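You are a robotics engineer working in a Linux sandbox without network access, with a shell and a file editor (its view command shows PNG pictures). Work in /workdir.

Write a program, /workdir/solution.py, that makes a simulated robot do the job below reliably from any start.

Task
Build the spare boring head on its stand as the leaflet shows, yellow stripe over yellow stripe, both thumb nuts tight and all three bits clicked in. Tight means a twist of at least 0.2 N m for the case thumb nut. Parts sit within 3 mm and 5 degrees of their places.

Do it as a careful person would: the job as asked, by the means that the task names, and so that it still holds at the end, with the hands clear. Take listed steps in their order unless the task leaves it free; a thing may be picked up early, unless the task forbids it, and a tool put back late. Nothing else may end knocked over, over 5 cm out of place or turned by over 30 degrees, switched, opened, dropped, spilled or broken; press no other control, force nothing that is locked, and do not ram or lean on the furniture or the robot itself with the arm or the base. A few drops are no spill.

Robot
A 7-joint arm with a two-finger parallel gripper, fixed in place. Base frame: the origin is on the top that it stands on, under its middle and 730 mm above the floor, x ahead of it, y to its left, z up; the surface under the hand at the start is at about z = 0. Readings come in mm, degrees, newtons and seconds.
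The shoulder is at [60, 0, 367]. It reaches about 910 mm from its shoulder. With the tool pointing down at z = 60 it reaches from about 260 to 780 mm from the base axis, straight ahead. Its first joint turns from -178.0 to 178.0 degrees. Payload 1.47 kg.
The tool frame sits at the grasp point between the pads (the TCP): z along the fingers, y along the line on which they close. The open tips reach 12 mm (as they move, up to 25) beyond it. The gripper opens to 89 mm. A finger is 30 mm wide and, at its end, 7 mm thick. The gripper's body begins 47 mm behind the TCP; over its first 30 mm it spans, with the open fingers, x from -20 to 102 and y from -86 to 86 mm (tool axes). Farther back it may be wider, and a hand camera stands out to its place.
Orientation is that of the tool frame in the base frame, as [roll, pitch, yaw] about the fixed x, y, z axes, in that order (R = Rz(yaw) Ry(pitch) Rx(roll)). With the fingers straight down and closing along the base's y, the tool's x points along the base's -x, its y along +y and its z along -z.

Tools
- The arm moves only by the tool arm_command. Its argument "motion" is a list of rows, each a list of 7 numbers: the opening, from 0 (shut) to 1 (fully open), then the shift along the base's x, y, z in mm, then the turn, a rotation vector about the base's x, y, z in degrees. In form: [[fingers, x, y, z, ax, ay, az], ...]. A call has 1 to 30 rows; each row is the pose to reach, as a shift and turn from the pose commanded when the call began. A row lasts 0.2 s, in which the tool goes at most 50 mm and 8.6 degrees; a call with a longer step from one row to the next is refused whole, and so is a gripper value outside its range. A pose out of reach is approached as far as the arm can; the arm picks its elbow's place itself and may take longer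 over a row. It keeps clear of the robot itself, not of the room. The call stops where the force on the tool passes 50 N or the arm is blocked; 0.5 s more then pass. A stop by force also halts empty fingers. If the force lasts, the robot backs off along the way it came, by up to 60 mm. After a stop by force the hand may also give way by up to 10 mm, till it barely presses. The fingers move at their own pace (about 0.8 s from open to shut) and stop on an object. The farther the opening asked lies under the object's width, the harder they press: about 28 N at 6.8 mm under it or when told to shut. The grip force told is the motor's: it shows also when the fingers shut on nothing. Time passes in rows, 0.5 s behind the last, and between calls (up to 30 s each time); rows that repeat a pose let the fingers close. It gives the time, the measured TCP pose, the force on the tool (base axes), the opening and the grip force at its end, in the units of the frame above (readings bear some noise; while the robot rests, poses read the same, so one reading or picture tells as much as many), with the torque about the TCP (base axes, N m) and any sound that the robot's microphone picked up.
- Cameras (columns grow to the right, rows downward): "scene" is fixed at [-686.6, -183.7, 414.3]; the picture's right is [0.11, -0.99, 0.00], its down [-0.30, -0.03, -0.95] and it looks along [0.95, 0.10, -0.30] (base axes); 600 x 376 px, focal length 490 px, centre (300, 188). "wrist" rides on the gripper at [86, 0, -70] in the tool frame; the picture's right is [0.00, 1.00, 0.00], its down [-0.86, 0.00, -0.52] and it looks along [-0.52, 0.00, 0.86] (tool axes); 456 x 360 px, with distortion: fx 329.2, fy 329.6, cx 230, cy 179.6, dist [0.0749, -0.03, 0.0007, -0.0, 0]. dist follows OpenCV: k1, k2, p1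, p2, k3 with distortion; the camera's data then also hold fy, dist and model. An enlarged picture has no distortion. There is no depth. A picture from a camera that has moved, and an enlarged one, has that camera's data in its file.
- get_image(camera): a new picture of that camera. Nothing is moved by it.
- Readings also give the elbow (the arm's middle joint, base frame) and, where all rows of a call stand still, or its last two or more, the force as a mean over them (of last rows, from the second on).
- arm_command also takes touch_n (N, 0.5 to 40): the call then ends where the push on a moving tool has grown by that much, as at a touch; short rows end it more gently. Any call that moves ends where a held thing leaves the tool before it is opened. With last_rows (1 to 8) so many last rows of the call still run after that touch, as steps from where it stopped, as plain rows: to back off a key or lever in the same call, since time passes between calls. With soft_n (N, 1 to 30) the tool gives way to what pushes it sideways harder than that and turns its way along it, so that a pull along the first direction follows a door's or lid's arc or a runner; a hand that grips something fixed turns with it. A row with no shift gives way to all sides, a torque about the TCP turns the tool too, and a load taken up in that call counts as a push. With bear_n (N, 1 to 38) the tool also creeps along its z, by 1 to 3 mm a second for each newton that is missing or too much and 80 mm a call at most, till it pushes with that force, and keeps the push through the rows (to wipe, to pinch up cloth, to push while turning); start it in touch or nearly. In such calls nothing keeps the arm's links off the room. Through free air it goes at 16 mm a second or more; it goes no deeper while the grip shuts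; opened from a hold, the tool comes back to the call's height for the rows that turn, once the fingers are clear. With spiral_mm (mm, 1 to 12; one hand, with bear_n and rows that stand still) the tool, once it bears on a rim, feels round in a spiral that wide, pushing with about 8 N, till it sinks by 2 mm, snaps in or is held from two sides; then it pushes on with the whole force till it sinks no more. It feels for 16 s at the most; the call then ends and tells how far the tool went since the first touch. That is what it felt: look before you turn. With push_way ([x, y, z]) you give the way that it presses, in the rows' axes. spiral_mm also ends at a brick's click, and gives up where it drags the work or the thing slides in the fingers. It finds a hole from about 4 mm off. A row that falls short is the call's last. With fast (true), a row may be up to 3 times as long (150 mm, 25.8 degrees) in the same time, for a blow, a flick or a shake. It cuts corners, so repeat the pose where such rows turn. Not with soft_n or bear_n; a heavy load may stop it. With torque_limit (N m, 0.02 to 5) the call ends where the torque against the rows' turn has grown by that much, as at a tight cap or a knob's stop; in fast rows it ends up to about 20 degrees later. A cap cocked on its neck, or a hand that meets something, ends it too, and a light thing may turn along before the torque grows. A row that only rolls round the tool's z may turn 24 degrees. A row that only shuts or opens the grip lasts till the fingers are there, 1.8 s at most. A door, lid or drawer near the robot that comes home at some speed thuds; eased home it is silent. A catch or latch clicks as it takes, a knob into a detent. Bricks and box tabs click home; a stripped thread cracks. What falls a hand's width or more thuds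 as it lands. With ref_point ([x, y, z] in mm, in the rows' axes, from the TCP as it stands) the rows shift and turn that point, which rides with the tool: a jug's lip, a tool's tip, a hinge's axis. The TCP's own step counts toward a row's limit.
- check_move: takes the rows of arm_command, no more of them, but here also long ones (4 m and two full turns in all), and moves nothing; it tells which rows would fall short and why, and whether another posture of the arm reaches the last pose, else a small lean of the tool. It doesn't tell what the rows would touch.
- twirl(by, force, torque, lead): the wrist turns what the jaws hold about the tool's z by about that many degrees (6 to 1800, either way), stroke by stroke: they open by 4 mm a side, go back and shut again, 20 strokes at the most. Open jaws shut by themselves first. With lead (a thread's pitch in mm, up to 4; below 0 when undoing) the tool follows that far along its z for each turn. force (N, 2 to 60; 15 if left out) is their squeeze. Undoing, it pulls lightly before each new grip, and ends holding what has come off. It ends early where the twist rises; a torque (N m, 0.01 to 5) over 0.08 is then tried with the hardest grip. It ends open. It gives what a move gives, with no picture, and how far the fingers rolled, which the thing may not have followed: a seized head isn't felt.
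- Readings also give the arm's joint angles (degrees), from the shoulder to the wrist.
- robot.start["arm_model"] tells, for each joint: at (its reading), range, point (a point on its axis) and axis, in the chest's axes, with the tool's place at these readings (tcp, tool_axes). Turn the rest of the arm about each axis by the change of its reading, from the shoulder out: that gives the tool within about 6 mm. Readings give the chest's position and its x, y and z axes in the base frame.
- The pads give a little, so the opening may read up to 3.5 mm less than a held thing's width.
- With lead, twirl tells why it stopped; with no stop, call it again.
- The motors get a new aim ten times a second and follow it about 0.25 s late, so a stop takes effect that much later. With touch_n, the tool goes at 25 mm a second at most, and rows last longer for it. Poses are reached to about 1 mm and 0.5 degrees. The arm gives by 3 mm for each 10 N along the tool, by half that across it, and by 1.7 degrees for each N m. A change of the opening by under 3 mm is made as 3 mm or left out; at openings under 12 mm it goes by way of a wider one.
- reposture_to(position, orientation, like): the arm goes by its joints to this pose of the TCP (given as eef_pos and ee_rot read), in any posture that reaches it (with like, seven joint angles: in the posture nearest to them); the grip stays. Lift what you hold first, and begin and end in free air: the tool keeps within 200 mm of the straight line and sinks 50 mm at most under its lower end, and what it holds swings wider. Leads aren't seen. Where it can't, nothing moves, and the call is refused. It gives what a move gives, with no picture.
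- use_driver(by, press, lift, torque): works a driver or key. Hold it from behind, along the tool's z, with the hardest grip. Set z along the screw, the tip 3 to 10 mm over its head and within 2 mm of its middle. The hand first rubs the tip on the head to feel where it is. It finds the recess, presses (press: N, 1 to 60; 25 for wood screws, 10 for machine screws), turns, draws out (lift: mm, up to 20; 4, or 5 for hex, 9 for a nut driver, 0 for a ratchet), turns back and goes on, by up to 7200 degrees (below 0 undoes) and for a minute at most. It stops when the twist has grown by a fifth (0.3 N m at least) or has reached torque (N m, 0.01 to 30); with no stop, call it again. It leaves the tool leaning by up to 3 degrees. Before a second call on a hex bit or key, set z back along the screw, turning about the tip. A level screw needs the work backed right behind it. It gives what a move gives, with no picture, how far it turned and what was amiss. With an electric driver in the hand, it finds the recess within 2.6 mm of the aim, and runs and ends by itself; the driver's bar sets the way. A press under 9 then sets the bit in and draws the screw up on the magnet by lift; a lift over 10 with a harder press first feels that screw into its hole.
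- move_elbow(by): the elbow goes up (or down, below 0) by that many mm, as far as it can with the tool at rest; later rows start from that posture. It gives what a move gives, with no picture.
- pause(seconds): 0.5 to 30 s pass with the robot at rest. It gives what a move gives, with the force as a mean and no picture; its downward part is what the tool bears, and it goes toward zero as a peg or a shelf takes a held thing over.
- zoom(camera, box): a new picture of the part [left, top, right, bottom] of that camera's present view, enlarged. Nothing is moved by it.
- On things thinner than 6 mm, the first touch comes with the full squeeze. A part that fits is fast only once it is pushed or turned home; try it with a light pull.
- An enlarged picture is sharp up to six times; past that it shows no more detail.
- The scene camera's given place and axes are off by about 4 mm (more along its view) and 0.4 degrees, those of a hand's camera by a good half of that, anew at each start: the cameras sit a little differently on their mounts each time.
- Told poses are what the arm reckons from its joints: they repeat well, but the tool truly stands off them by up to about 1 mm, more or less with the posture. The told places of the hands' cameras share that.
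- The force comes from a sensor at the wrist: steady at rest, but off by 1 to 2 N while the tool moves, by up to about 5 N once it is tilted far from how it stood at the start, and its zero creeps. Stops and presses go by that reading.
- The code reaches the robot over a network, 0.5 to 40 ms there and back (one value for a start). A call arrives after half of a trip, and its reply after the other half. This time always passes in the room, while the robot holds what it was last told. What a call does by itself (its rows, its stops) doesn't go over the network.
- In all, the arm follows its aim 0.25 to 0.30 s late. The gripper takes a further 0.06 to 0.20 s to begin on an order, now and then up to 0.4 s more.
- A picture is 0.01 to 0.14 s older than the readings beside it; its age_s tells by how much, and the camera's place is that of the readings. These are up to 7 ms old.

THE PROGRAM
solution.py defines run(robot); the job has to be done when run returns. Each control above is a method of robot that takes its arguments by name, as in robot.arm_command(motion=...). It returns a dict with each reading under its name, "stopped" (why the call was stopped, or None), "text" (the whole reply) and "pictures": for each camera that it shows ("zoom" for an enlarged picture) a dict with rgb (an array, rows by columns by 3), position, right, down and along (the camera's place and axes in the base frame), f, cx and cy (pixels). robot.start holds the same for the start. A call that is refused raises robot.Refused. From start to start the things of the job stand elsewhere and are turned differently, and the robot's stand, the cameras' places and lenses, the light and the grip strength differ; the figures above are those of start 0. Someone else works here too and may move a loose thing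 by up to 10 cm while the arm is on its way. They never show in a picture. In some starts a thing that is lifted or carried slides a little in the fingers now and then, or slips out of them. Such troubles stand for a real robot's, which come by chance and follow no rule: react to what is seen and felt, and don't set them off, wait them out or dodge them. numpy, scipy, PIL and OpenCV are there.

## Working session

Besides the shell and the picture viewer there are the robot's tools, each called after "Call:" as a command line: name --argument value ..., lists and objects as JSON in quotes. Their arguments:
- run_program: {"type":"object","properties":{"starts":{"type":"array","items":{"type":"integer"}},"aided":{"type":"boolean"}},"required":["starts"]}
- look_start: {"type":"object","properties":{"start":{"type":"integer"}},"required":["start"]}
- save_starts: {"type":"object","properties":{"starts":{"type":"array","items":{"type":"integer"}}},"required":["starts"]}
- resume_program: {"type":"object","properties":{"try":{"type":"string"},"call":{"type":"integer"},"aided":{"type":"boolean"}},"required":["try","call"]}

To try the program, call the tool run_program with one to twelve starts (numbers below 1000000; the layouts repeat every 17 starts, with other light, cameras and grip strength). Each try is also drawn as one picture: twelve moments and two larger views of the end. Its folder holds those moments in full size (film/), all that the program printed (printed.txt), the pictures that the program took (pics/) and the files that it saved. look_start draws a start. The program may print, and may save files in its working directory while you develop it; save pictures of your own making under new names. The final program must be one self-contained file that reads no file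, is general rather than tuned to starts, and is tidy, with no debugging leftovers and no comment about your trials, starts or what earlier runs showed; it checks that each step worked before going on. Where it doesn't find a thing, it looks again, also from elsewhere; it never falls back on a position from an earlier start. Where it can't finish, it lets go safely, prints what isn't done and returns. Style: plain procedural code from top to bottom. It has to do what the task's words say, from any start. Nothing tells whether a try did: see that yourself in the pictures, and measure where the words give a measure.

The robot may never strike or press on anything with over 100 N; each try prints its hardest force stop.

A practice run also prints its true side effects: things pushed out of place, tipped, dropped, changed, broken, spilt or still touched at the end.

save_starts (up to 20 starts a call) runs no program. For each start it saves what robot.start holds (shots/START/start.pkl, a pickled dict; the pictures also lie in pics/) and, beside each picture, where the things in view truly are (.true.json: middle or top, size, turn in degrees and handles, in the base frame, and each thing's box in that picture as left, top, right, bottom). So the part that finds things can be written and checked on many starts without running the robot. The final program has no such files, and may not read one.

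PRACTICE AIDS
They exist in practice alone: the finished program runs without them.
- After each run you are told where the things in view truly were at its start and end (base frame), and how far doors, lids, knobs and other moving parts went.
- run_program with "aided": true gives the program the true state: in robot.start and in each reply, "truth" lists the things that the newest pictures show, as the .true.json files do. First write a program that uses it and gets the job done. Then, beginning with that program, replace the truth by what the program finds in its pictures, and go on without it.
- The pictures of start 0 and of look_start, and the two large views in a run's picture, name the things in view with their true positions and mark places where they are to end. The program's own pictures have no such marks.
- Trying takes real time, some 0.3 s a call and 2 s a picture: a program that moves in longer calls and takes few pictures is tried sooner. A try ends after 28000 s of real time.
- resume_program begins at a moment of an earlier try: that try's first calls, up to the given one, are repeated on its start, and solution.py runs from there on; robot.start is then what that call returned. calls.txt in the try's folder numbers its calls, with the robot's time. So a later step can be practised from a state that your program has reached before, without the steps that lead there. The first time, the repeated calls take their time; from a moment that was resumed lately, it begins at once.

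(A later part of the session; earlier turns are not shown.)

View /workdir/pics/ov0.png

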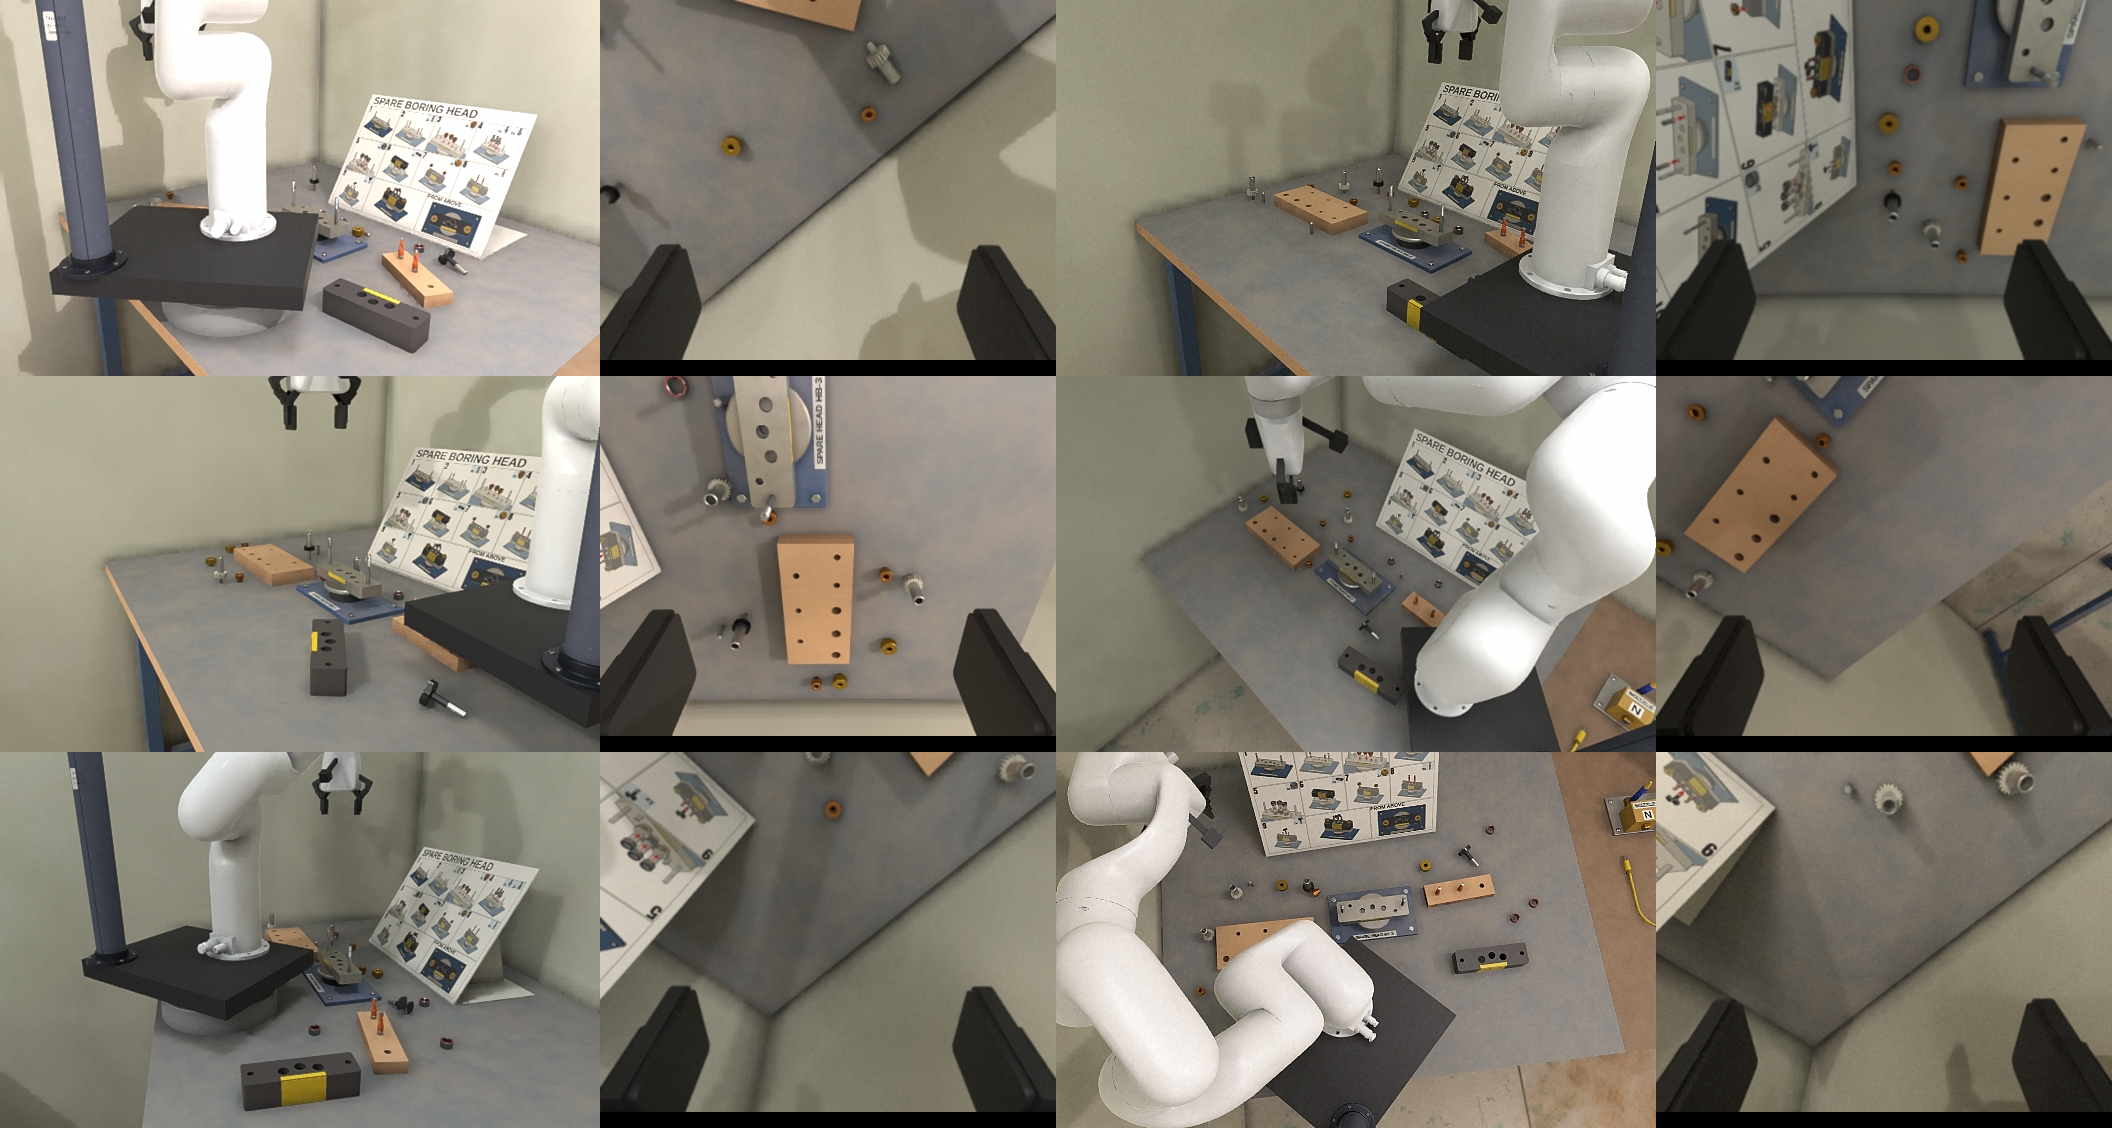

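View /workdir/pics/ov1.png

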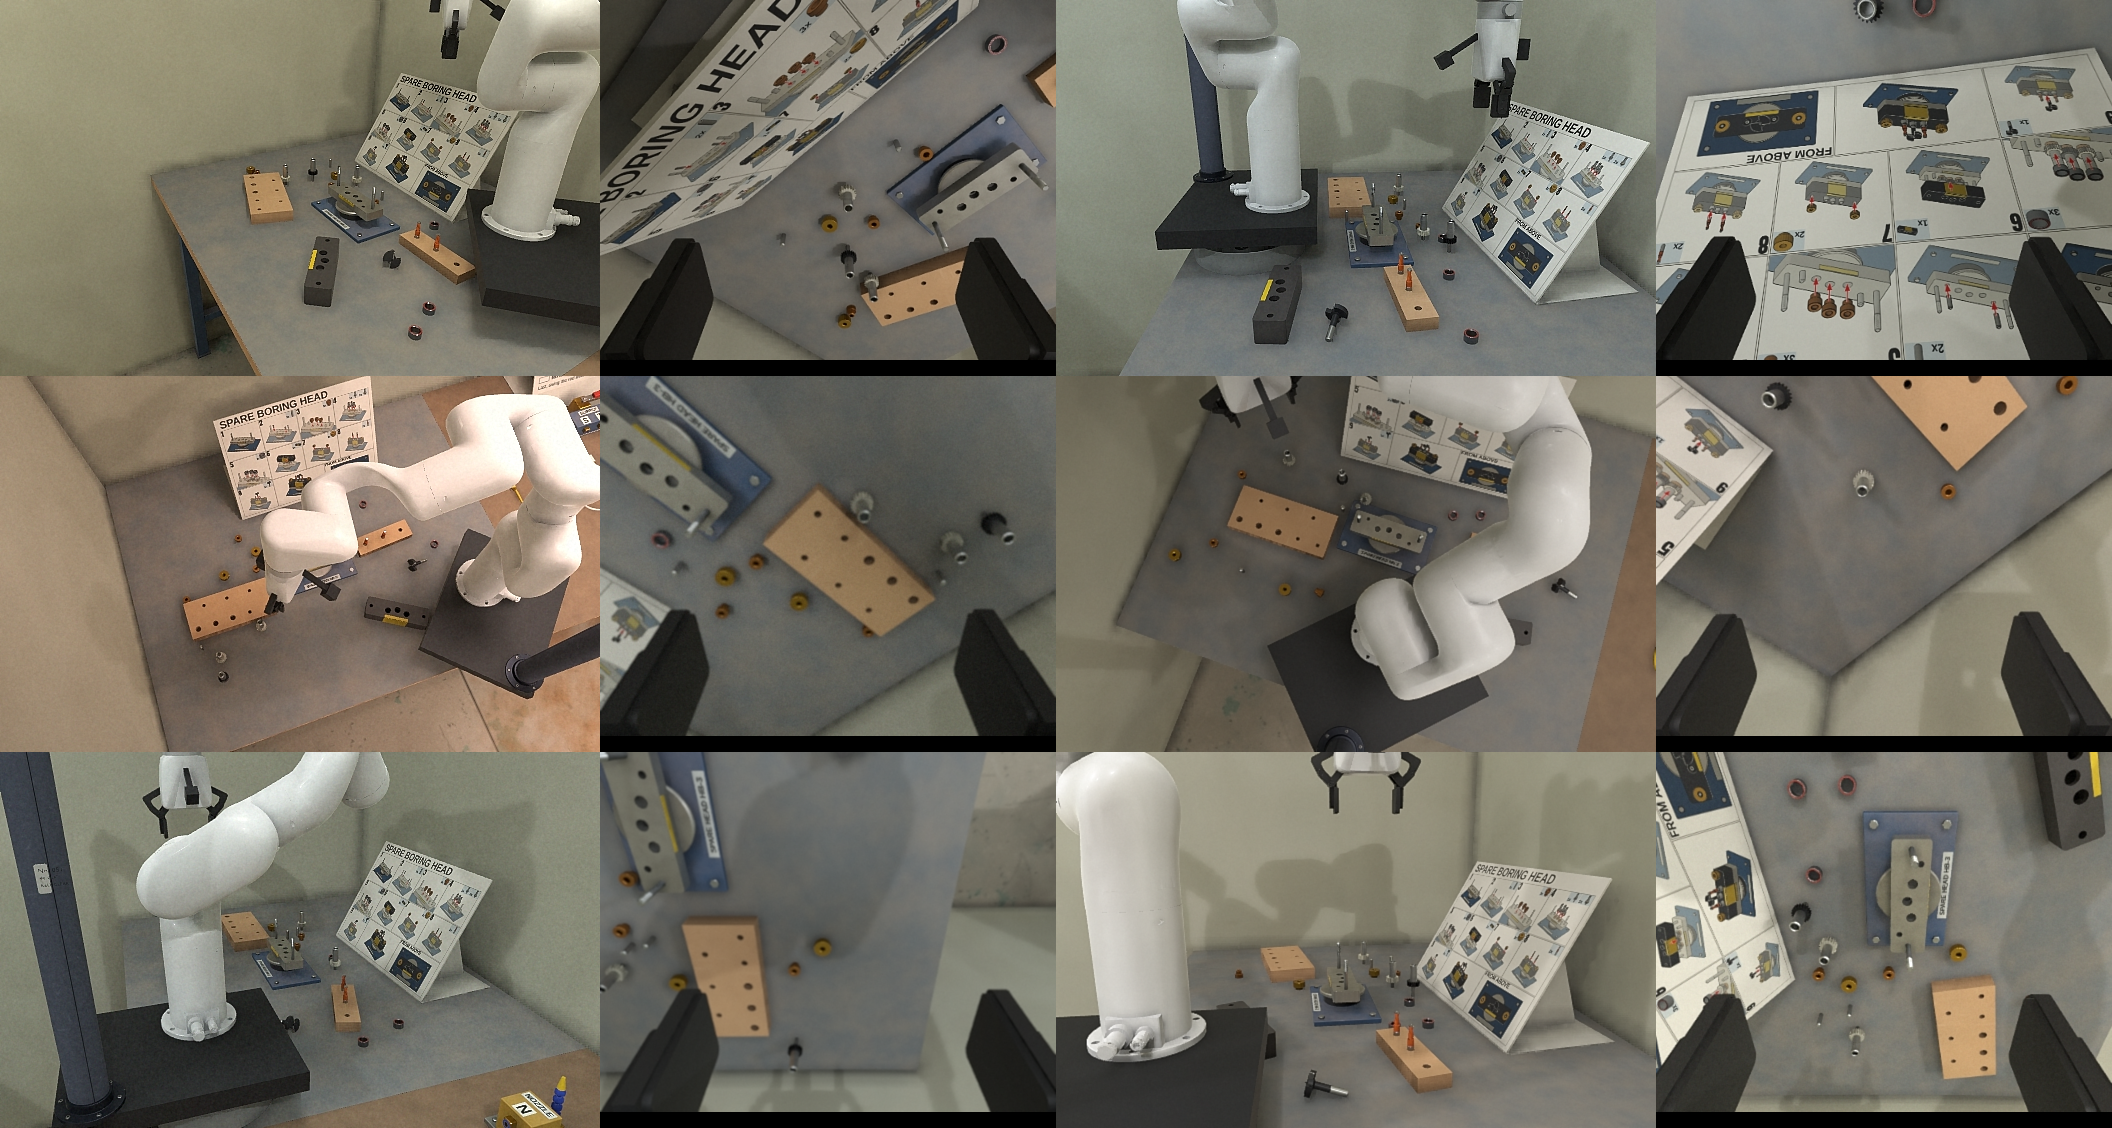

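View /workdir/pics/ov2.png

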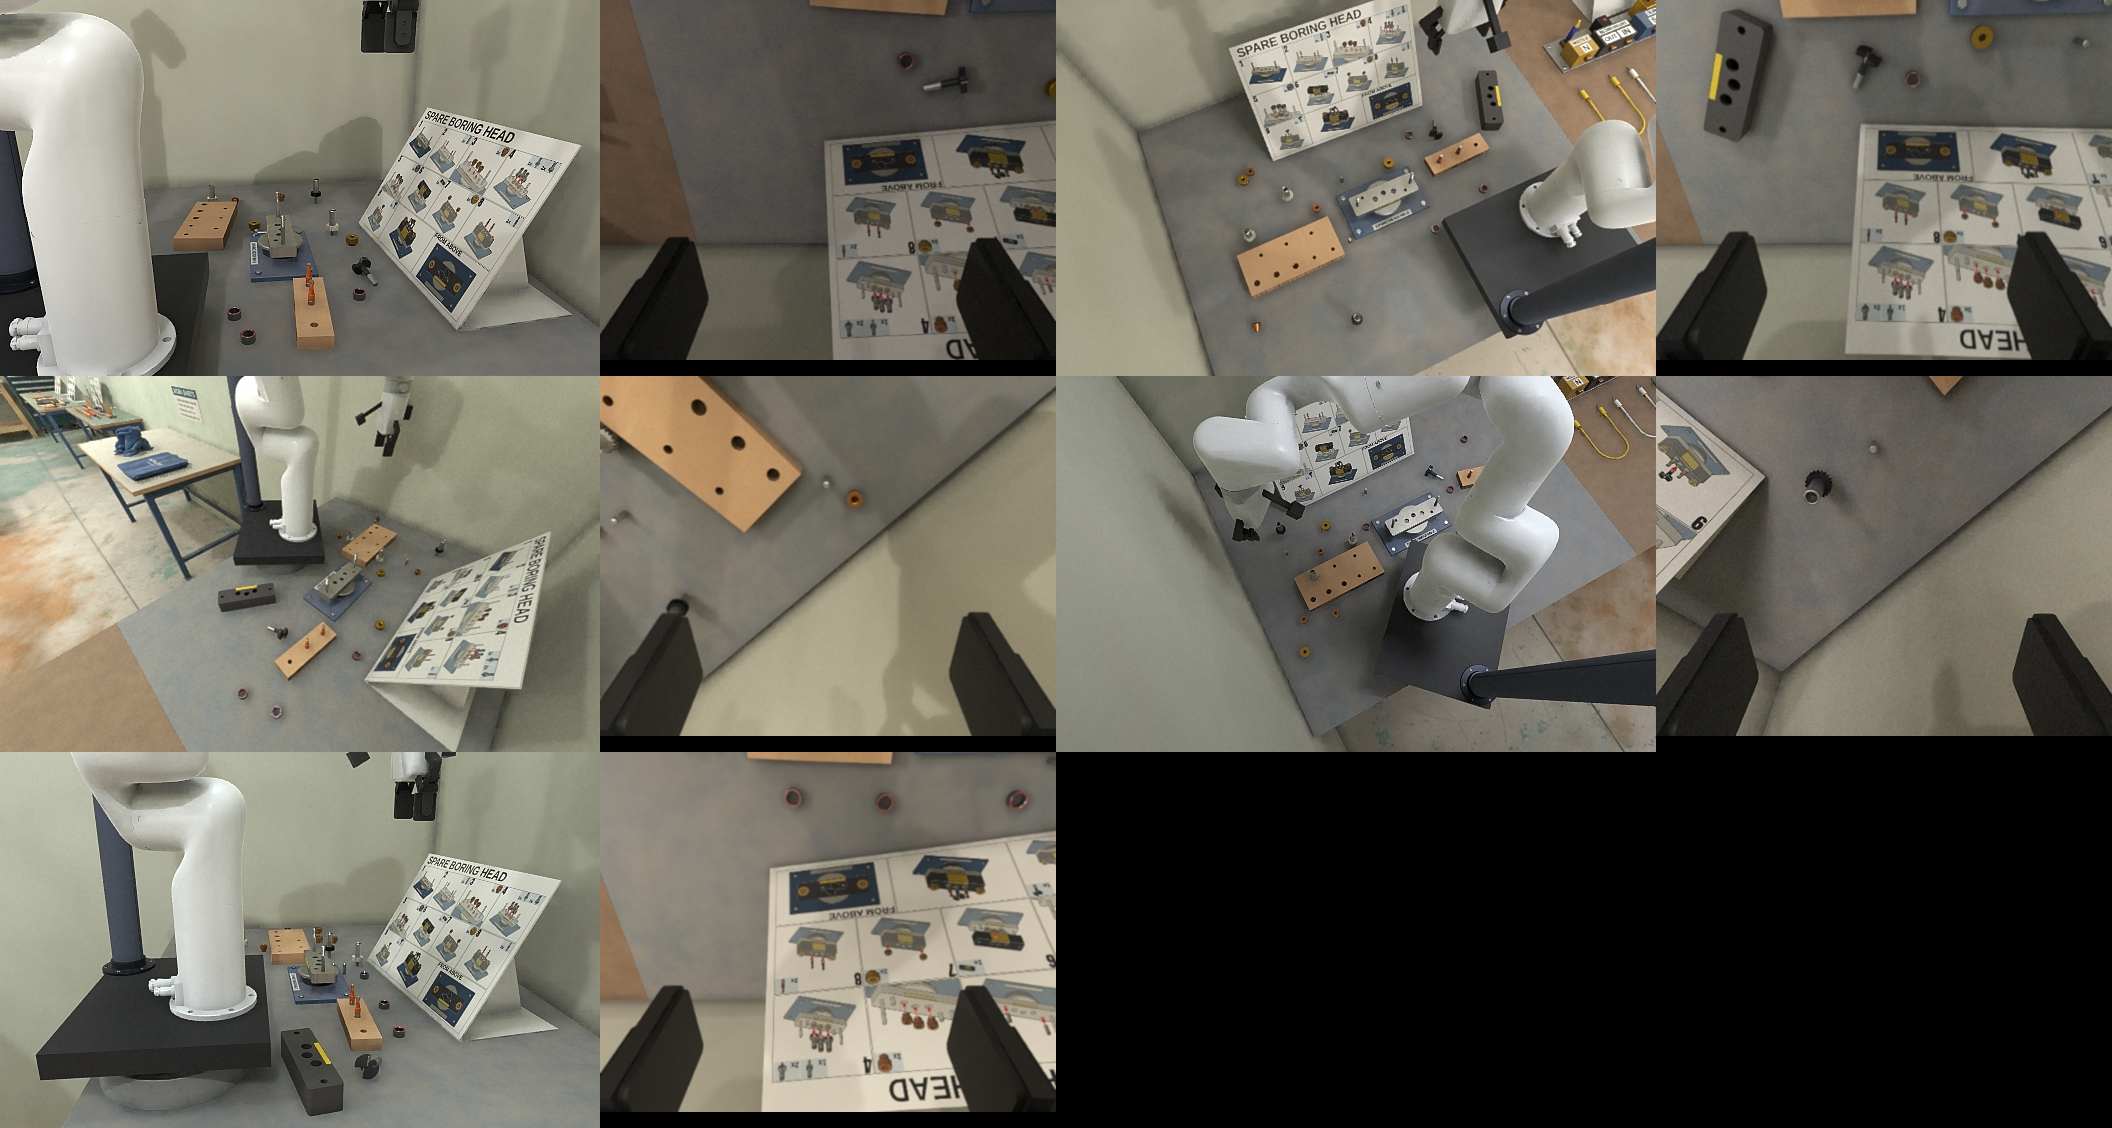

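```bash
cd /workdir; cat > solution.py <<'EOF'
import numpy as np
from PIL import Image
def run(robot):
    for i, box in enumerate([[330,85,545,260],[355,95,455,165],[440,100,540,175],[335,135,435,205],[420,145,520,215],[325,165,425,235],[410,190,510,260]]):
        r = robot.zoom(camera="scene", box=box)
        p = r["pictures"]["zoom"]
        print({k:(v.shape if k=='rgb' else v) for k,v in p.items()})
        print(r["text"])
    print([m for m in dir(robot) if not m.startswith('_')])
EOF
```

```text
(no output)
```

Call:
run_program --starts '[0]' --aided true

```text
start 0: the program ran to its end; ended at 0 s after 7 calls; force stops 0; side effects: none; picture: runs/003_start0/film.png
truly, at the start (base frame, mm): bronze bush middle [468.0, 280.0, 9.0], turned 143.0 degrees; side spindle middle [404.0, 293.0, 11.0], turned 126.0 degrees; drive spindle middle [585.0, -86.0, 34.0], turned 40.0 degrees; needle bearing middle [222.0, -326.0, 6.0], turned -20.0 degrees; gear case middle [-50.0, -226.0, 20.0], turned 55.0 degrees; case thumb nut middle [282.0, -204.0, 9.0], turned 119.0 degrees; case thumb nut middle [515.0, 93.0, 9.0], turned -140.0 degrees; dowel drill middle [138.0, -281.0, 34.0], turned 112.0 degrees; hinge cup bit middle [148.0, -380.0, 12.0], turned -149.0 degrees; dowel drill middle [88.0, -301.0, 34.0], turned 112.0 degrees; spindle holder middle [294.0, 156.0, 14.0], turned -103.0 degrees
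truly, at the end (base frame, mm): bronze bush middle [468.0, 280.0, 9.0], turned 143.0 degrees; side spindle middle [404.0, 293.0, 11.0], turned 126.0 degrees; drive spindle middle [585.0, -86.0, 34.0], turned 40.0 degrees; needle bearing middle [222.0, -326.0, 6.0], turned -20.0 degrees; gear case middle [-50.0, -226.0, 20.0], turned 55.0 degrees; case thumb nut middle [282.0, -204.0, 9.0], turned 119.0 degrees; case thumb nut middle [515.0, 93.0, 9.0], turned -140.0 degrees; dowel drill middle [138.0, -281.0, 34.0], turned 112.0 degrees; hinge cup bit middle [148.0, -380.0, 12.0], turned -149.0 degrees; dowel drill middle [88.0, -301.0, 34.0], turned 112.0 degrees; spindle holder middle [294.0, 156.0, 14.0], turned -103.0 degrees
{'position': array([-686.6, -183.7,  414.3]), 'right': array([ 0.108 , -0.9942,  0.    ]), 'down': array([-0.3011, -0.0327, -0.953 ]), 'along': array([ 0.9475,  0.1029, -0.3029]), 'f': 1051.7, 'cx': 4.6, 'cy': 221.3, 'age_s': 0.039, 'rgb': (376, 600, 3)}
2.15 times; it has an f, cx and cy of its own
{'position': array([-686.6, -183.7,  414.3]), 'right': array([ 0.108 , -0.9942,  0.    ]), 'down': array([-0.3011, -0.0327, -0.953 ]), 'along': array([ 0.9475,  0.1029, -0.3029]), 'f': 2629.3, 'cx': -264.0, 'cy': 499.5, 'age_s': 0.035, 'rgb': (376, 600, 3)}
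5.37 times; it has an f, cx and cy of its own
{'position': array([-686.6, -183.7,  414.3]), 'right': array([ 0.108 , -0.9942,  0.    ]), 'down': array([-0.3011, -0.0327, -0.953 ]), 'along': array([ 0.9475,  0.1029, -0.3029]), 'f': 2454.0, 'cx': -652.5, 'cy': 441.2, 'age_s': 0.042, 'rgb': (376, 600, 3)}
5.01 times; it has an f, cx and cy of its own
{'position': array([-686.6, -183.7,  414.3]), 'right': array([ 0.108 , -0.9942,  0.    ]), 'down': array([-0.3011, -0.0327, -0.953 ]), 'along': array([ 0.9475,  0.1029, -0.3029]), 'f': 2629.3, 'cx': -156.6, 'cy': 284.7, 'age_s': 0.038, 'rgb': (376, 600, 3)}
5.37 times; it has an f, cx and cy of its own
{'position': array([-686.6, -183.7,  414.3]), 'right': array([ 0.108 , -0.9942,  0.    ]), 'down': array([-0.3011, -0.0327, -0.953 ]), 'along': array([ 0.9475,  0.1029, -0.3029]), 'f': 2629.3, 'cx': -613.1, 'cy': 231.0, 'age_s': 0.035, 'rgb': (376, 600, 3)}
5.37 times; it has an f, cx and cy of its own
{'position': array([-686.6, -183.7,  414.3]), 'right': array([ 0.108 , -0.9942,  0.    ]), 'down': array([-0.3011, -0.0327, -0.953 ]), 'along': array([ 0.9475,  0.1029, -0.3029]), 'f': 2629.3, 'cx': -102.9, 'cy': 123.5, 'age_s': 0.042, 'rgb': (376, 600, 3)}
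5.37 times; it has an f, cx and cy of its own
{'position': array([-686.6, -183.7,  414.3]), 'right': array([ 0.108 , -0.9942,  0.    ]), 'down': array([-0.3011, -0.0327, -0.953 ]), 'along': array([ 0.9475,  0.1029, -0.3029]), 'f': 2629.3, 'cx': -559.4, 'cy': -10.7, 'age_s': 0.038, 'rgb': (376, 600, 3)}
5.37 times; it has an f, cx and cy of its own
['Refused', 'start']
```

```bash
cd /workdir; ls -R runs/003_start0; cat runs/003_start0/calls.txt; cat > solution.py <<'EOF'
import numpy as np
from PIL import Image
def run(robot):
    r = robot.arm_command(motion=[[1,-30,0,30,0,0,0],[1,-60,0,60,0,0,0],[1,-90,0,90,0,0,0],[1,-90,0,90,0,0,0]])
    print(r["text"]); print(r.keys())
    for y in (0,110,220):
      for x in (60,160,260):
        r = robot.zoom(camera="wrist", box=[x,y,x+140,y+120])
    for y in (100,170,240):
      for x in (380,450,500):
        r = robot.zoom(camera="scene", box=[x,y,x+100,y+70])
EOF
```

```text
runs/003_start0:
calls.txt
film
film.png
pics
printed.txt
solution.py

runs/003_start0/film:
00_0s.png
01_0s.png
02_0s.png
03_0s.png
04_0s.png
05_0s.png
06_0s.png
07_0s.png
08_0s.png
09_0s.png
10_0s.png
11_0s.png

runs/003_start0/pics:
000_scene.json
000_scene.png
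000_wrist.json
000_wrist.png
001_zoom.json
001_zoom.png
002_zoom.json
002_zoom.png
003_zoom.json
003_zoom.png
004_zoom.json
004_zoom.png
005_zoom.json
005_zoom.png
006_zoom.json
006_zoom.png
007_zoom.json
007_zoom.png
1 0.0 s zoom
2 0.1 s zoom
3 0.1 s zoom
4 0.1 s zoom
5 0.1 s zoom
6 0.2 s zoom
7 0.2 s zoom
```

Call:
run_program --starts '[7]' --aided true

```text
start 7: the program ran to its end; ended at 2 s after 19 calls; force stops 0; side effects: none; picture: runs/004_start7/film.png
truly, at the start (base frame, mm): bronze bush middle [326.0, 124.0, 9.0], turned 148.0 degrees; side spindle middle [350.0, 285.0, 30.0], turned -48.0 degrees; needle bearing middle [358.0, -321.0, 6.0], turned 10.0 degrees; drive spindle middle [399.0, -48.0, 34.0], turned 11.0 degrees; needle bearing middle [372.0, -146.0, 6.0], turned -11.0 degrees; side spindle middle [359.0, 11.0, 30.0], turned -119.0 degrees; needle bearing middle [400.0, 2.0, 6.0], turned 80.0 degrees; dowel pin middle [349.0, 183.0, 14.0], turned 156.0 degrees; dowel pin middle [203.0, 121.0, 14.0], turned -173.0 degrees; gear case middle [78.0, -229.0, 20.0], turned -96.0 degrees; case thumb nut middle [327.0, 229.0, 9.0], turned 125.0 degrees; dowel drill middle [282.0, -161.0, 34.0], turned -175.0 degrees; hinge cup bit middle [160.0, -285.0, 12.0], turned -113.0 degrees; dowel drill middle [286.0, -215.0, 34.0], turned -175.0 degrees; leaflet middle [560.0, -25.0, 133.0], turned -83.0 degrees; bit holder middle [286.0, -215.0, 11.0], turned -85.0 degrees
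truly, at the end (base frame, mm): bronze bush middle [326.0, 124.0, 9.0], turned 148.0 degrees; side spindle middle [350.0, 285.0, 30.0], turned -48.0 degrees; needle bearing middle [358.0, -321.0, 6.0], turned 10.0 degrees; drive spindle middle [399.0, -48.0, 34.0], turned 11.0 degrees; needle bearing middle [372.0, -146.0, 6.0], turned -11.0 degrees; bronze bush middle [360.0, 51.0, 9.0], turned 93.0 degrees; side spindle middle [359.0, 11.0, 30.0], turned -119.0 degrees; needle bearing middle [400.0, 2.0, 6.0], turned 80.0 degrees; dowel pin middle [349.0, 183.0, 14.0], turned 156.0 degrees; dowel pin middle [203.0, 121.0, 14.0], turned -173.0 degrees; gear case middle [78.0, -229.0, 20.0], turned -96.0 degrees; case thumb nut middle [327.0, 229.0, 9.0], turned 125.0 degrees; dowel drill middle [282.0, -161.0, 34.0], turned -175.0 degrees; hinge cup bit middle [160.0, -285.0, 12.0], turned -113.0 degrees; dowel drill middle [286.0, -215.0, 34.0], turned -175.0 degrees; leaflet middle [560.0, -25.0, 133.0], turned -83.0 degrees
time_s: 1.4
eef_pos: [370.6, -34.3, 380.3]
ee_rot: [180.0, 0.0, 179.9]
ft_force: [0.1, 0.3, -0.3]
moment: [-0.05, 0.02, 0.0]
grip_width: 88.7
grip_force: 0.0
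joint angles: [55.8, -50.8, -43.5, 135.6, -32.3, 86.6, -153.0]
elbow: [-24.1, -188.1, 581.9]
joints allow a turn about the tool's z of: [360.0, -70.0]
chest position: [0.0, 0.1, 367.1]
chest axes: [[1.0, 0.0, 0.0], [0.0, 1.0, 0.0], [0.0, 0.0, 1.0]]
dict_keys(['stopped', 'text', 'time_s', 'eef_pos', 'ee_rot', 'ft_force', 'moment', 'grip_width', 'grip_force', 'joint angles', 'elbow', "joints allow a turn about the tool's z of", 'chest position', 'chest axes', 'truth', 'pictures'])
```

```bash
cd /workdir; ls runs/004_start7/pics; cat > /workdir/mont.py <<'EOF'
import sys
from PIL import Image, ImageDraw
out=sys.argv[1]; cols=int(sys.argv[2]); fs=sys.argv[3:]
rot=0; sc=1.0
while fs[0].startswith('-'):
    if fs[0].startswith('-r'): rot=int(fs[0][2:])
    if fs[0].startswith('-s'): sc=float(fs[0][2:])
    fs=fs[1:]
ims=[Image.open(f).convert('RGB').rotate(rot) for f in fs]
ims=[i.resize((int(i.width*sc),int(i.height*sc)),Image.LANCZOS) for i in ims]
w=max(i.width for i in ims); h=max(i.height for i in ims)
M=Image.new('RGB',(w*cols,h*((len(ims)+cols-1)//cols)))
d=ImageDraw.Draw(M)
for k,i in enumerate(ims):
    M.paste(i,((k%cols)*w,(k//cols)*h)); d.text(((k%cols)*w+3,(k//cols)*h+3),fs[k].split('/')[-1][:-4],fill=(0,255,0))
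M.save(out)
EOF
python3 mont.py pics/m.png 3 -r180 $(ls -r runs/004_start7/pics/*zoom.png | tail -9)
```

```text
000_scene.json
000_scene.png
000_wrist.json
000_wrist.png
002_zoom.json
002_zoom.png
003_zoom.json
003_zoom.png
004_zoom.json
004_zoom.png
005_zoom.json
005_zoom.png
006_zoom.json
006_zoom.png
007_zoom.json
007_zoom.png
008_zoom.json
008_zoom.png
009_zoom.json
009_zoom.png
010_zoom.json
010_zoom.png
011_zoom.json
011_zoom.png
012_zoom.json
012_zoom.png
013_zoom.json
013_zoom.png
014_zoom.json
014_zoom.png
015_zoom.json
015_zoom.png
016_zoom.json
016_zoom.png
017_zoom.json
017_zoom.png
018_zoom.json
018_zoom.png
019_zoom.json
019_zoom.png
```

View /workdir/pics/m.png

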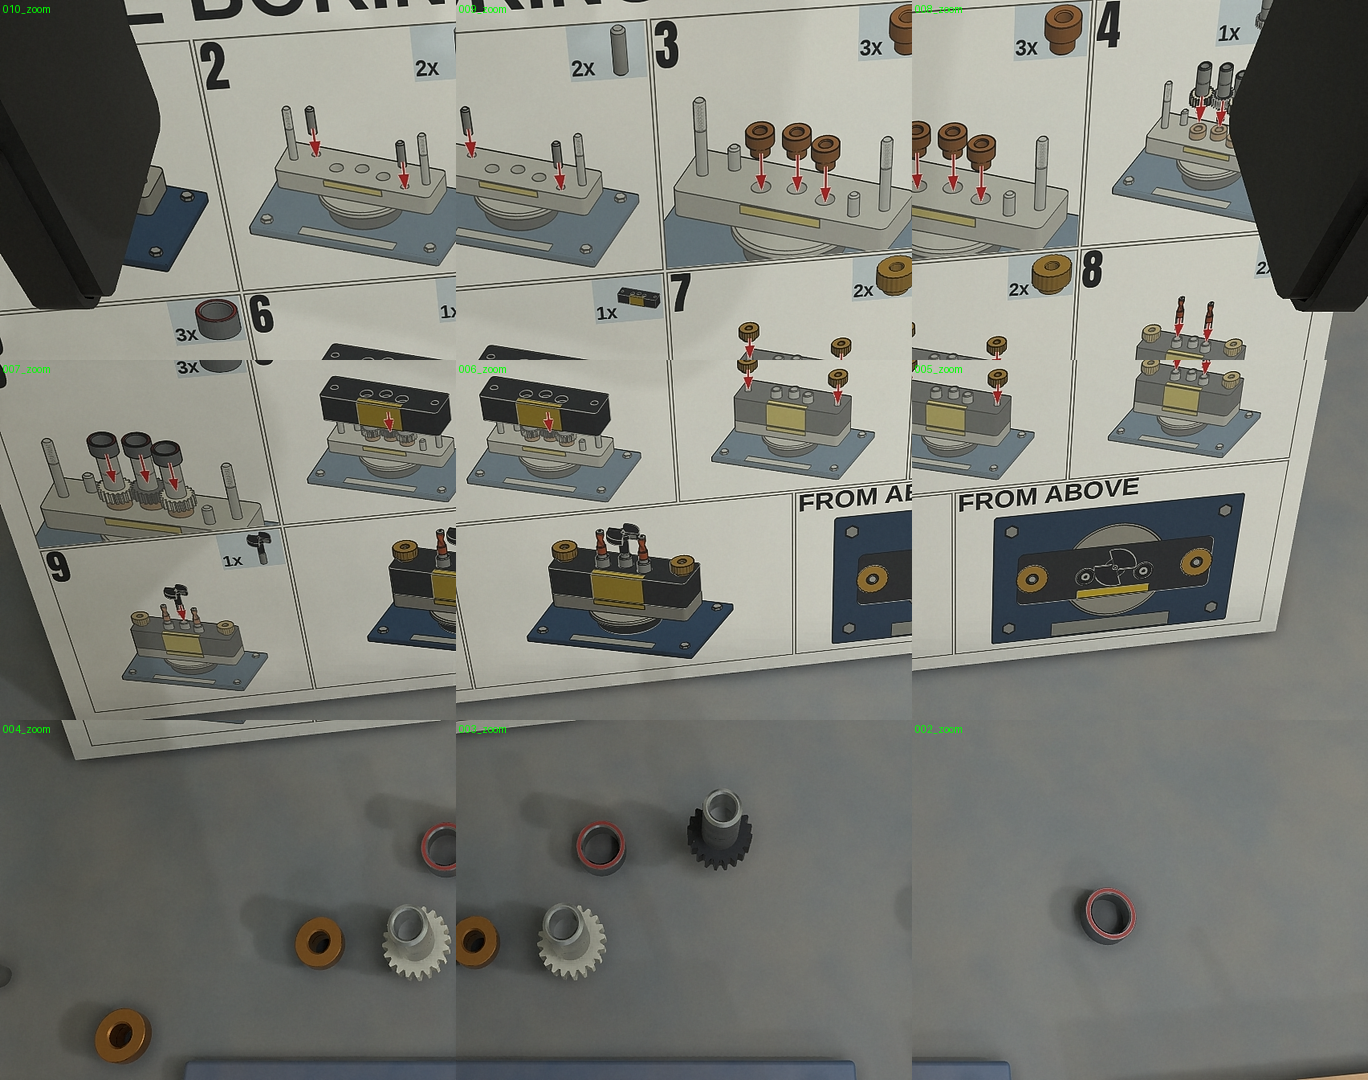

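```bash
cd /workdir; python3 mont.py pics/m.png 3 $(ls runs/004_start7/pics/*zoom.png | tail -9 | head -6)
```

```text
(no output)
```

View /workdir/pics/m.png

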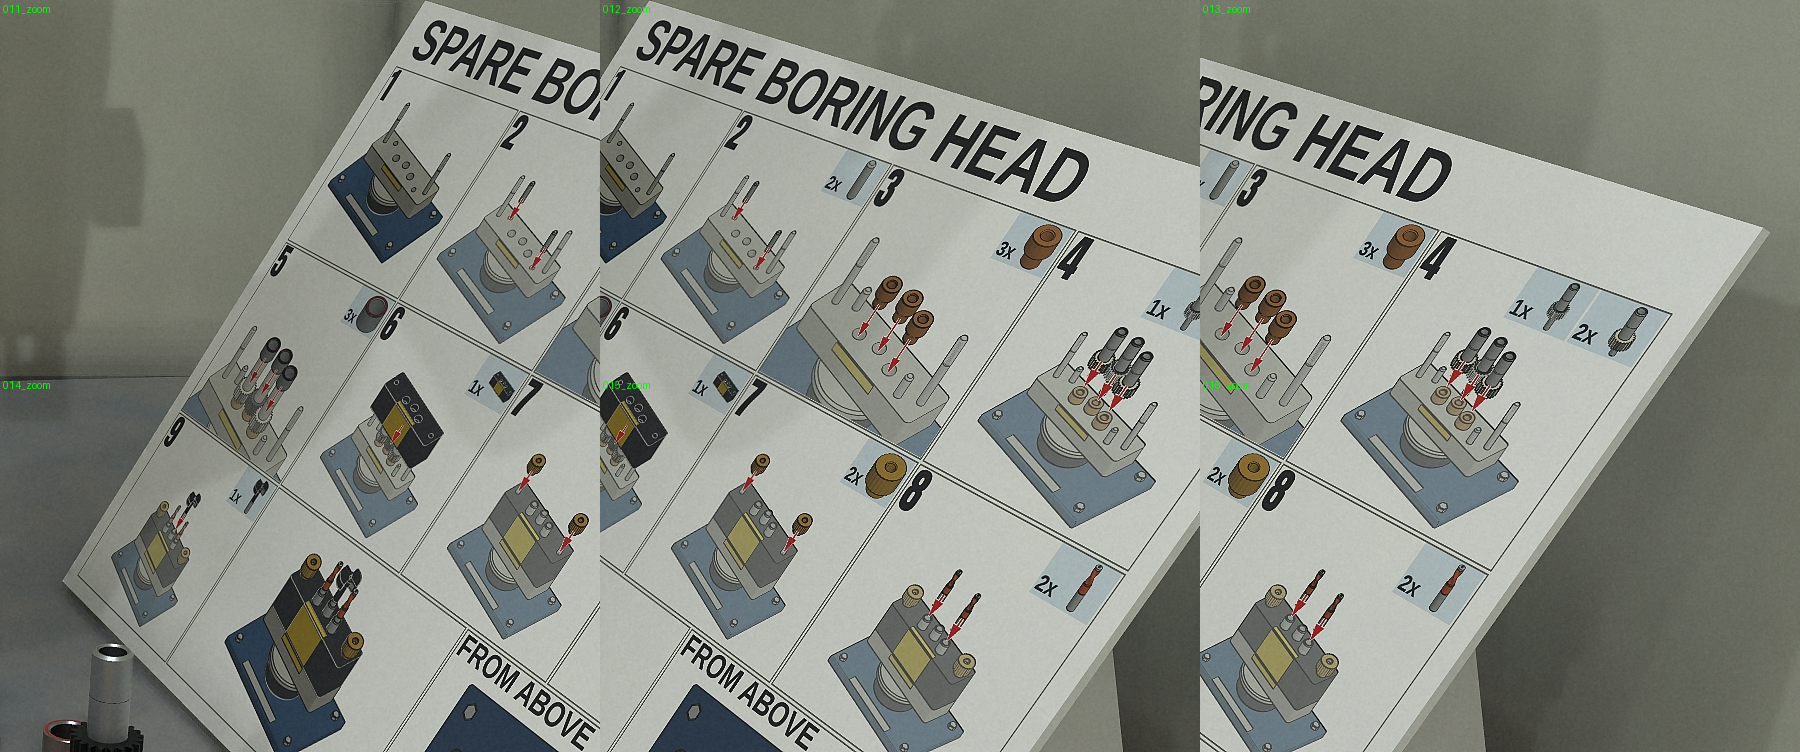

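View /workdir/runs/004_start7/film.png

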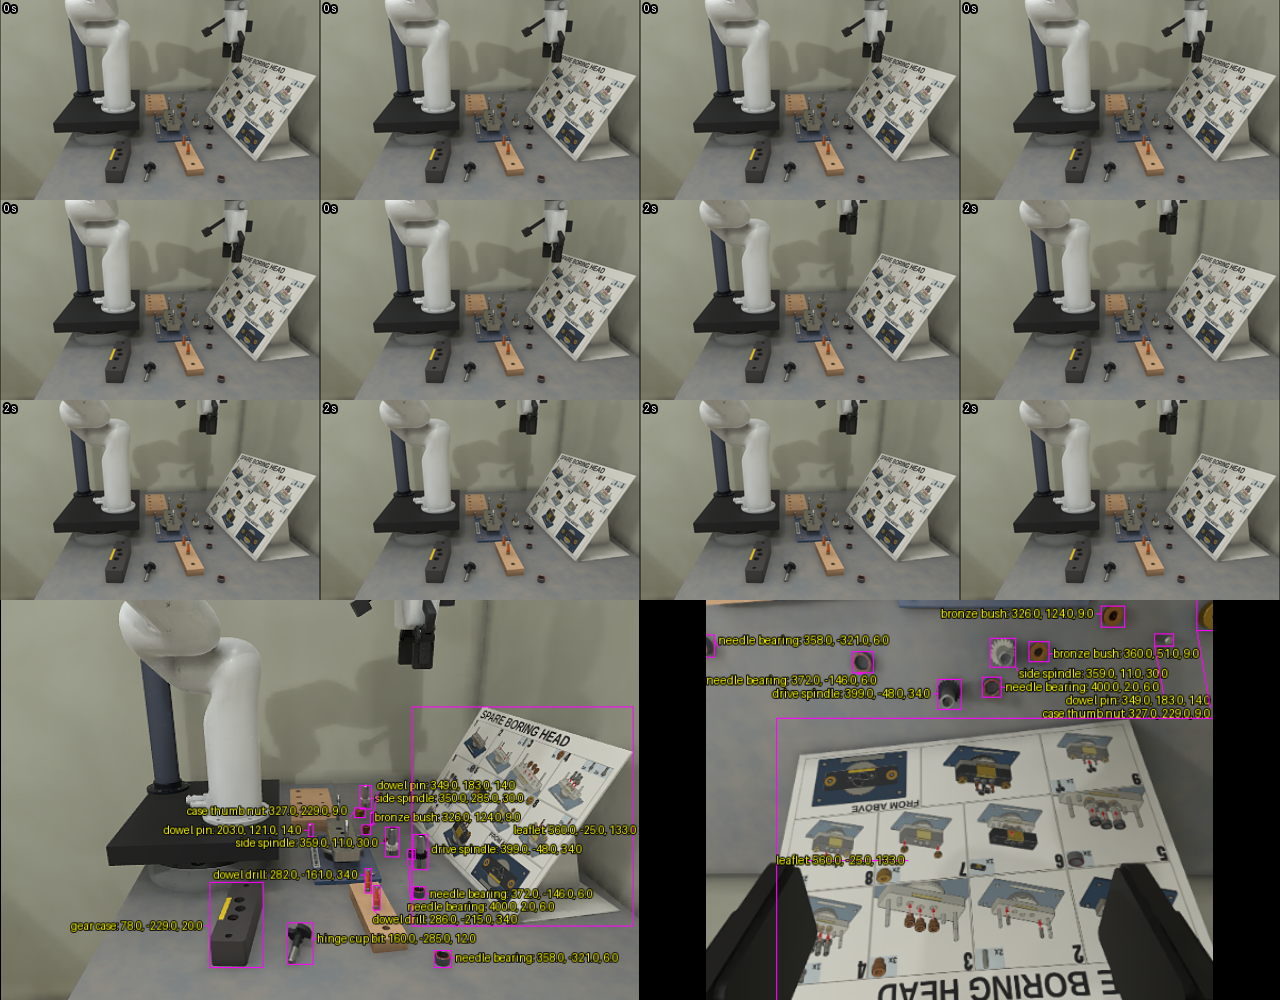

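Call:
save_starts --starts '[17,34,22,26,1005]'

```text
shots/17: start.pkl, pics/000_scene.true.json, pics/000_wrist.true.json
shots/34: start.pkl, pics/000_scene.true.json, pics/000_wrist.true.json
shots/22: start.pkl, pics/000_scene.true.json, pics/000_wrist.true.json
shots/26: start.pkl, pics/000_scene.true.json, pics/000_wrist.true.json
shots/1005: start.pkl, pics/000_scene.true.json, pics/000_wrist.true.json
```

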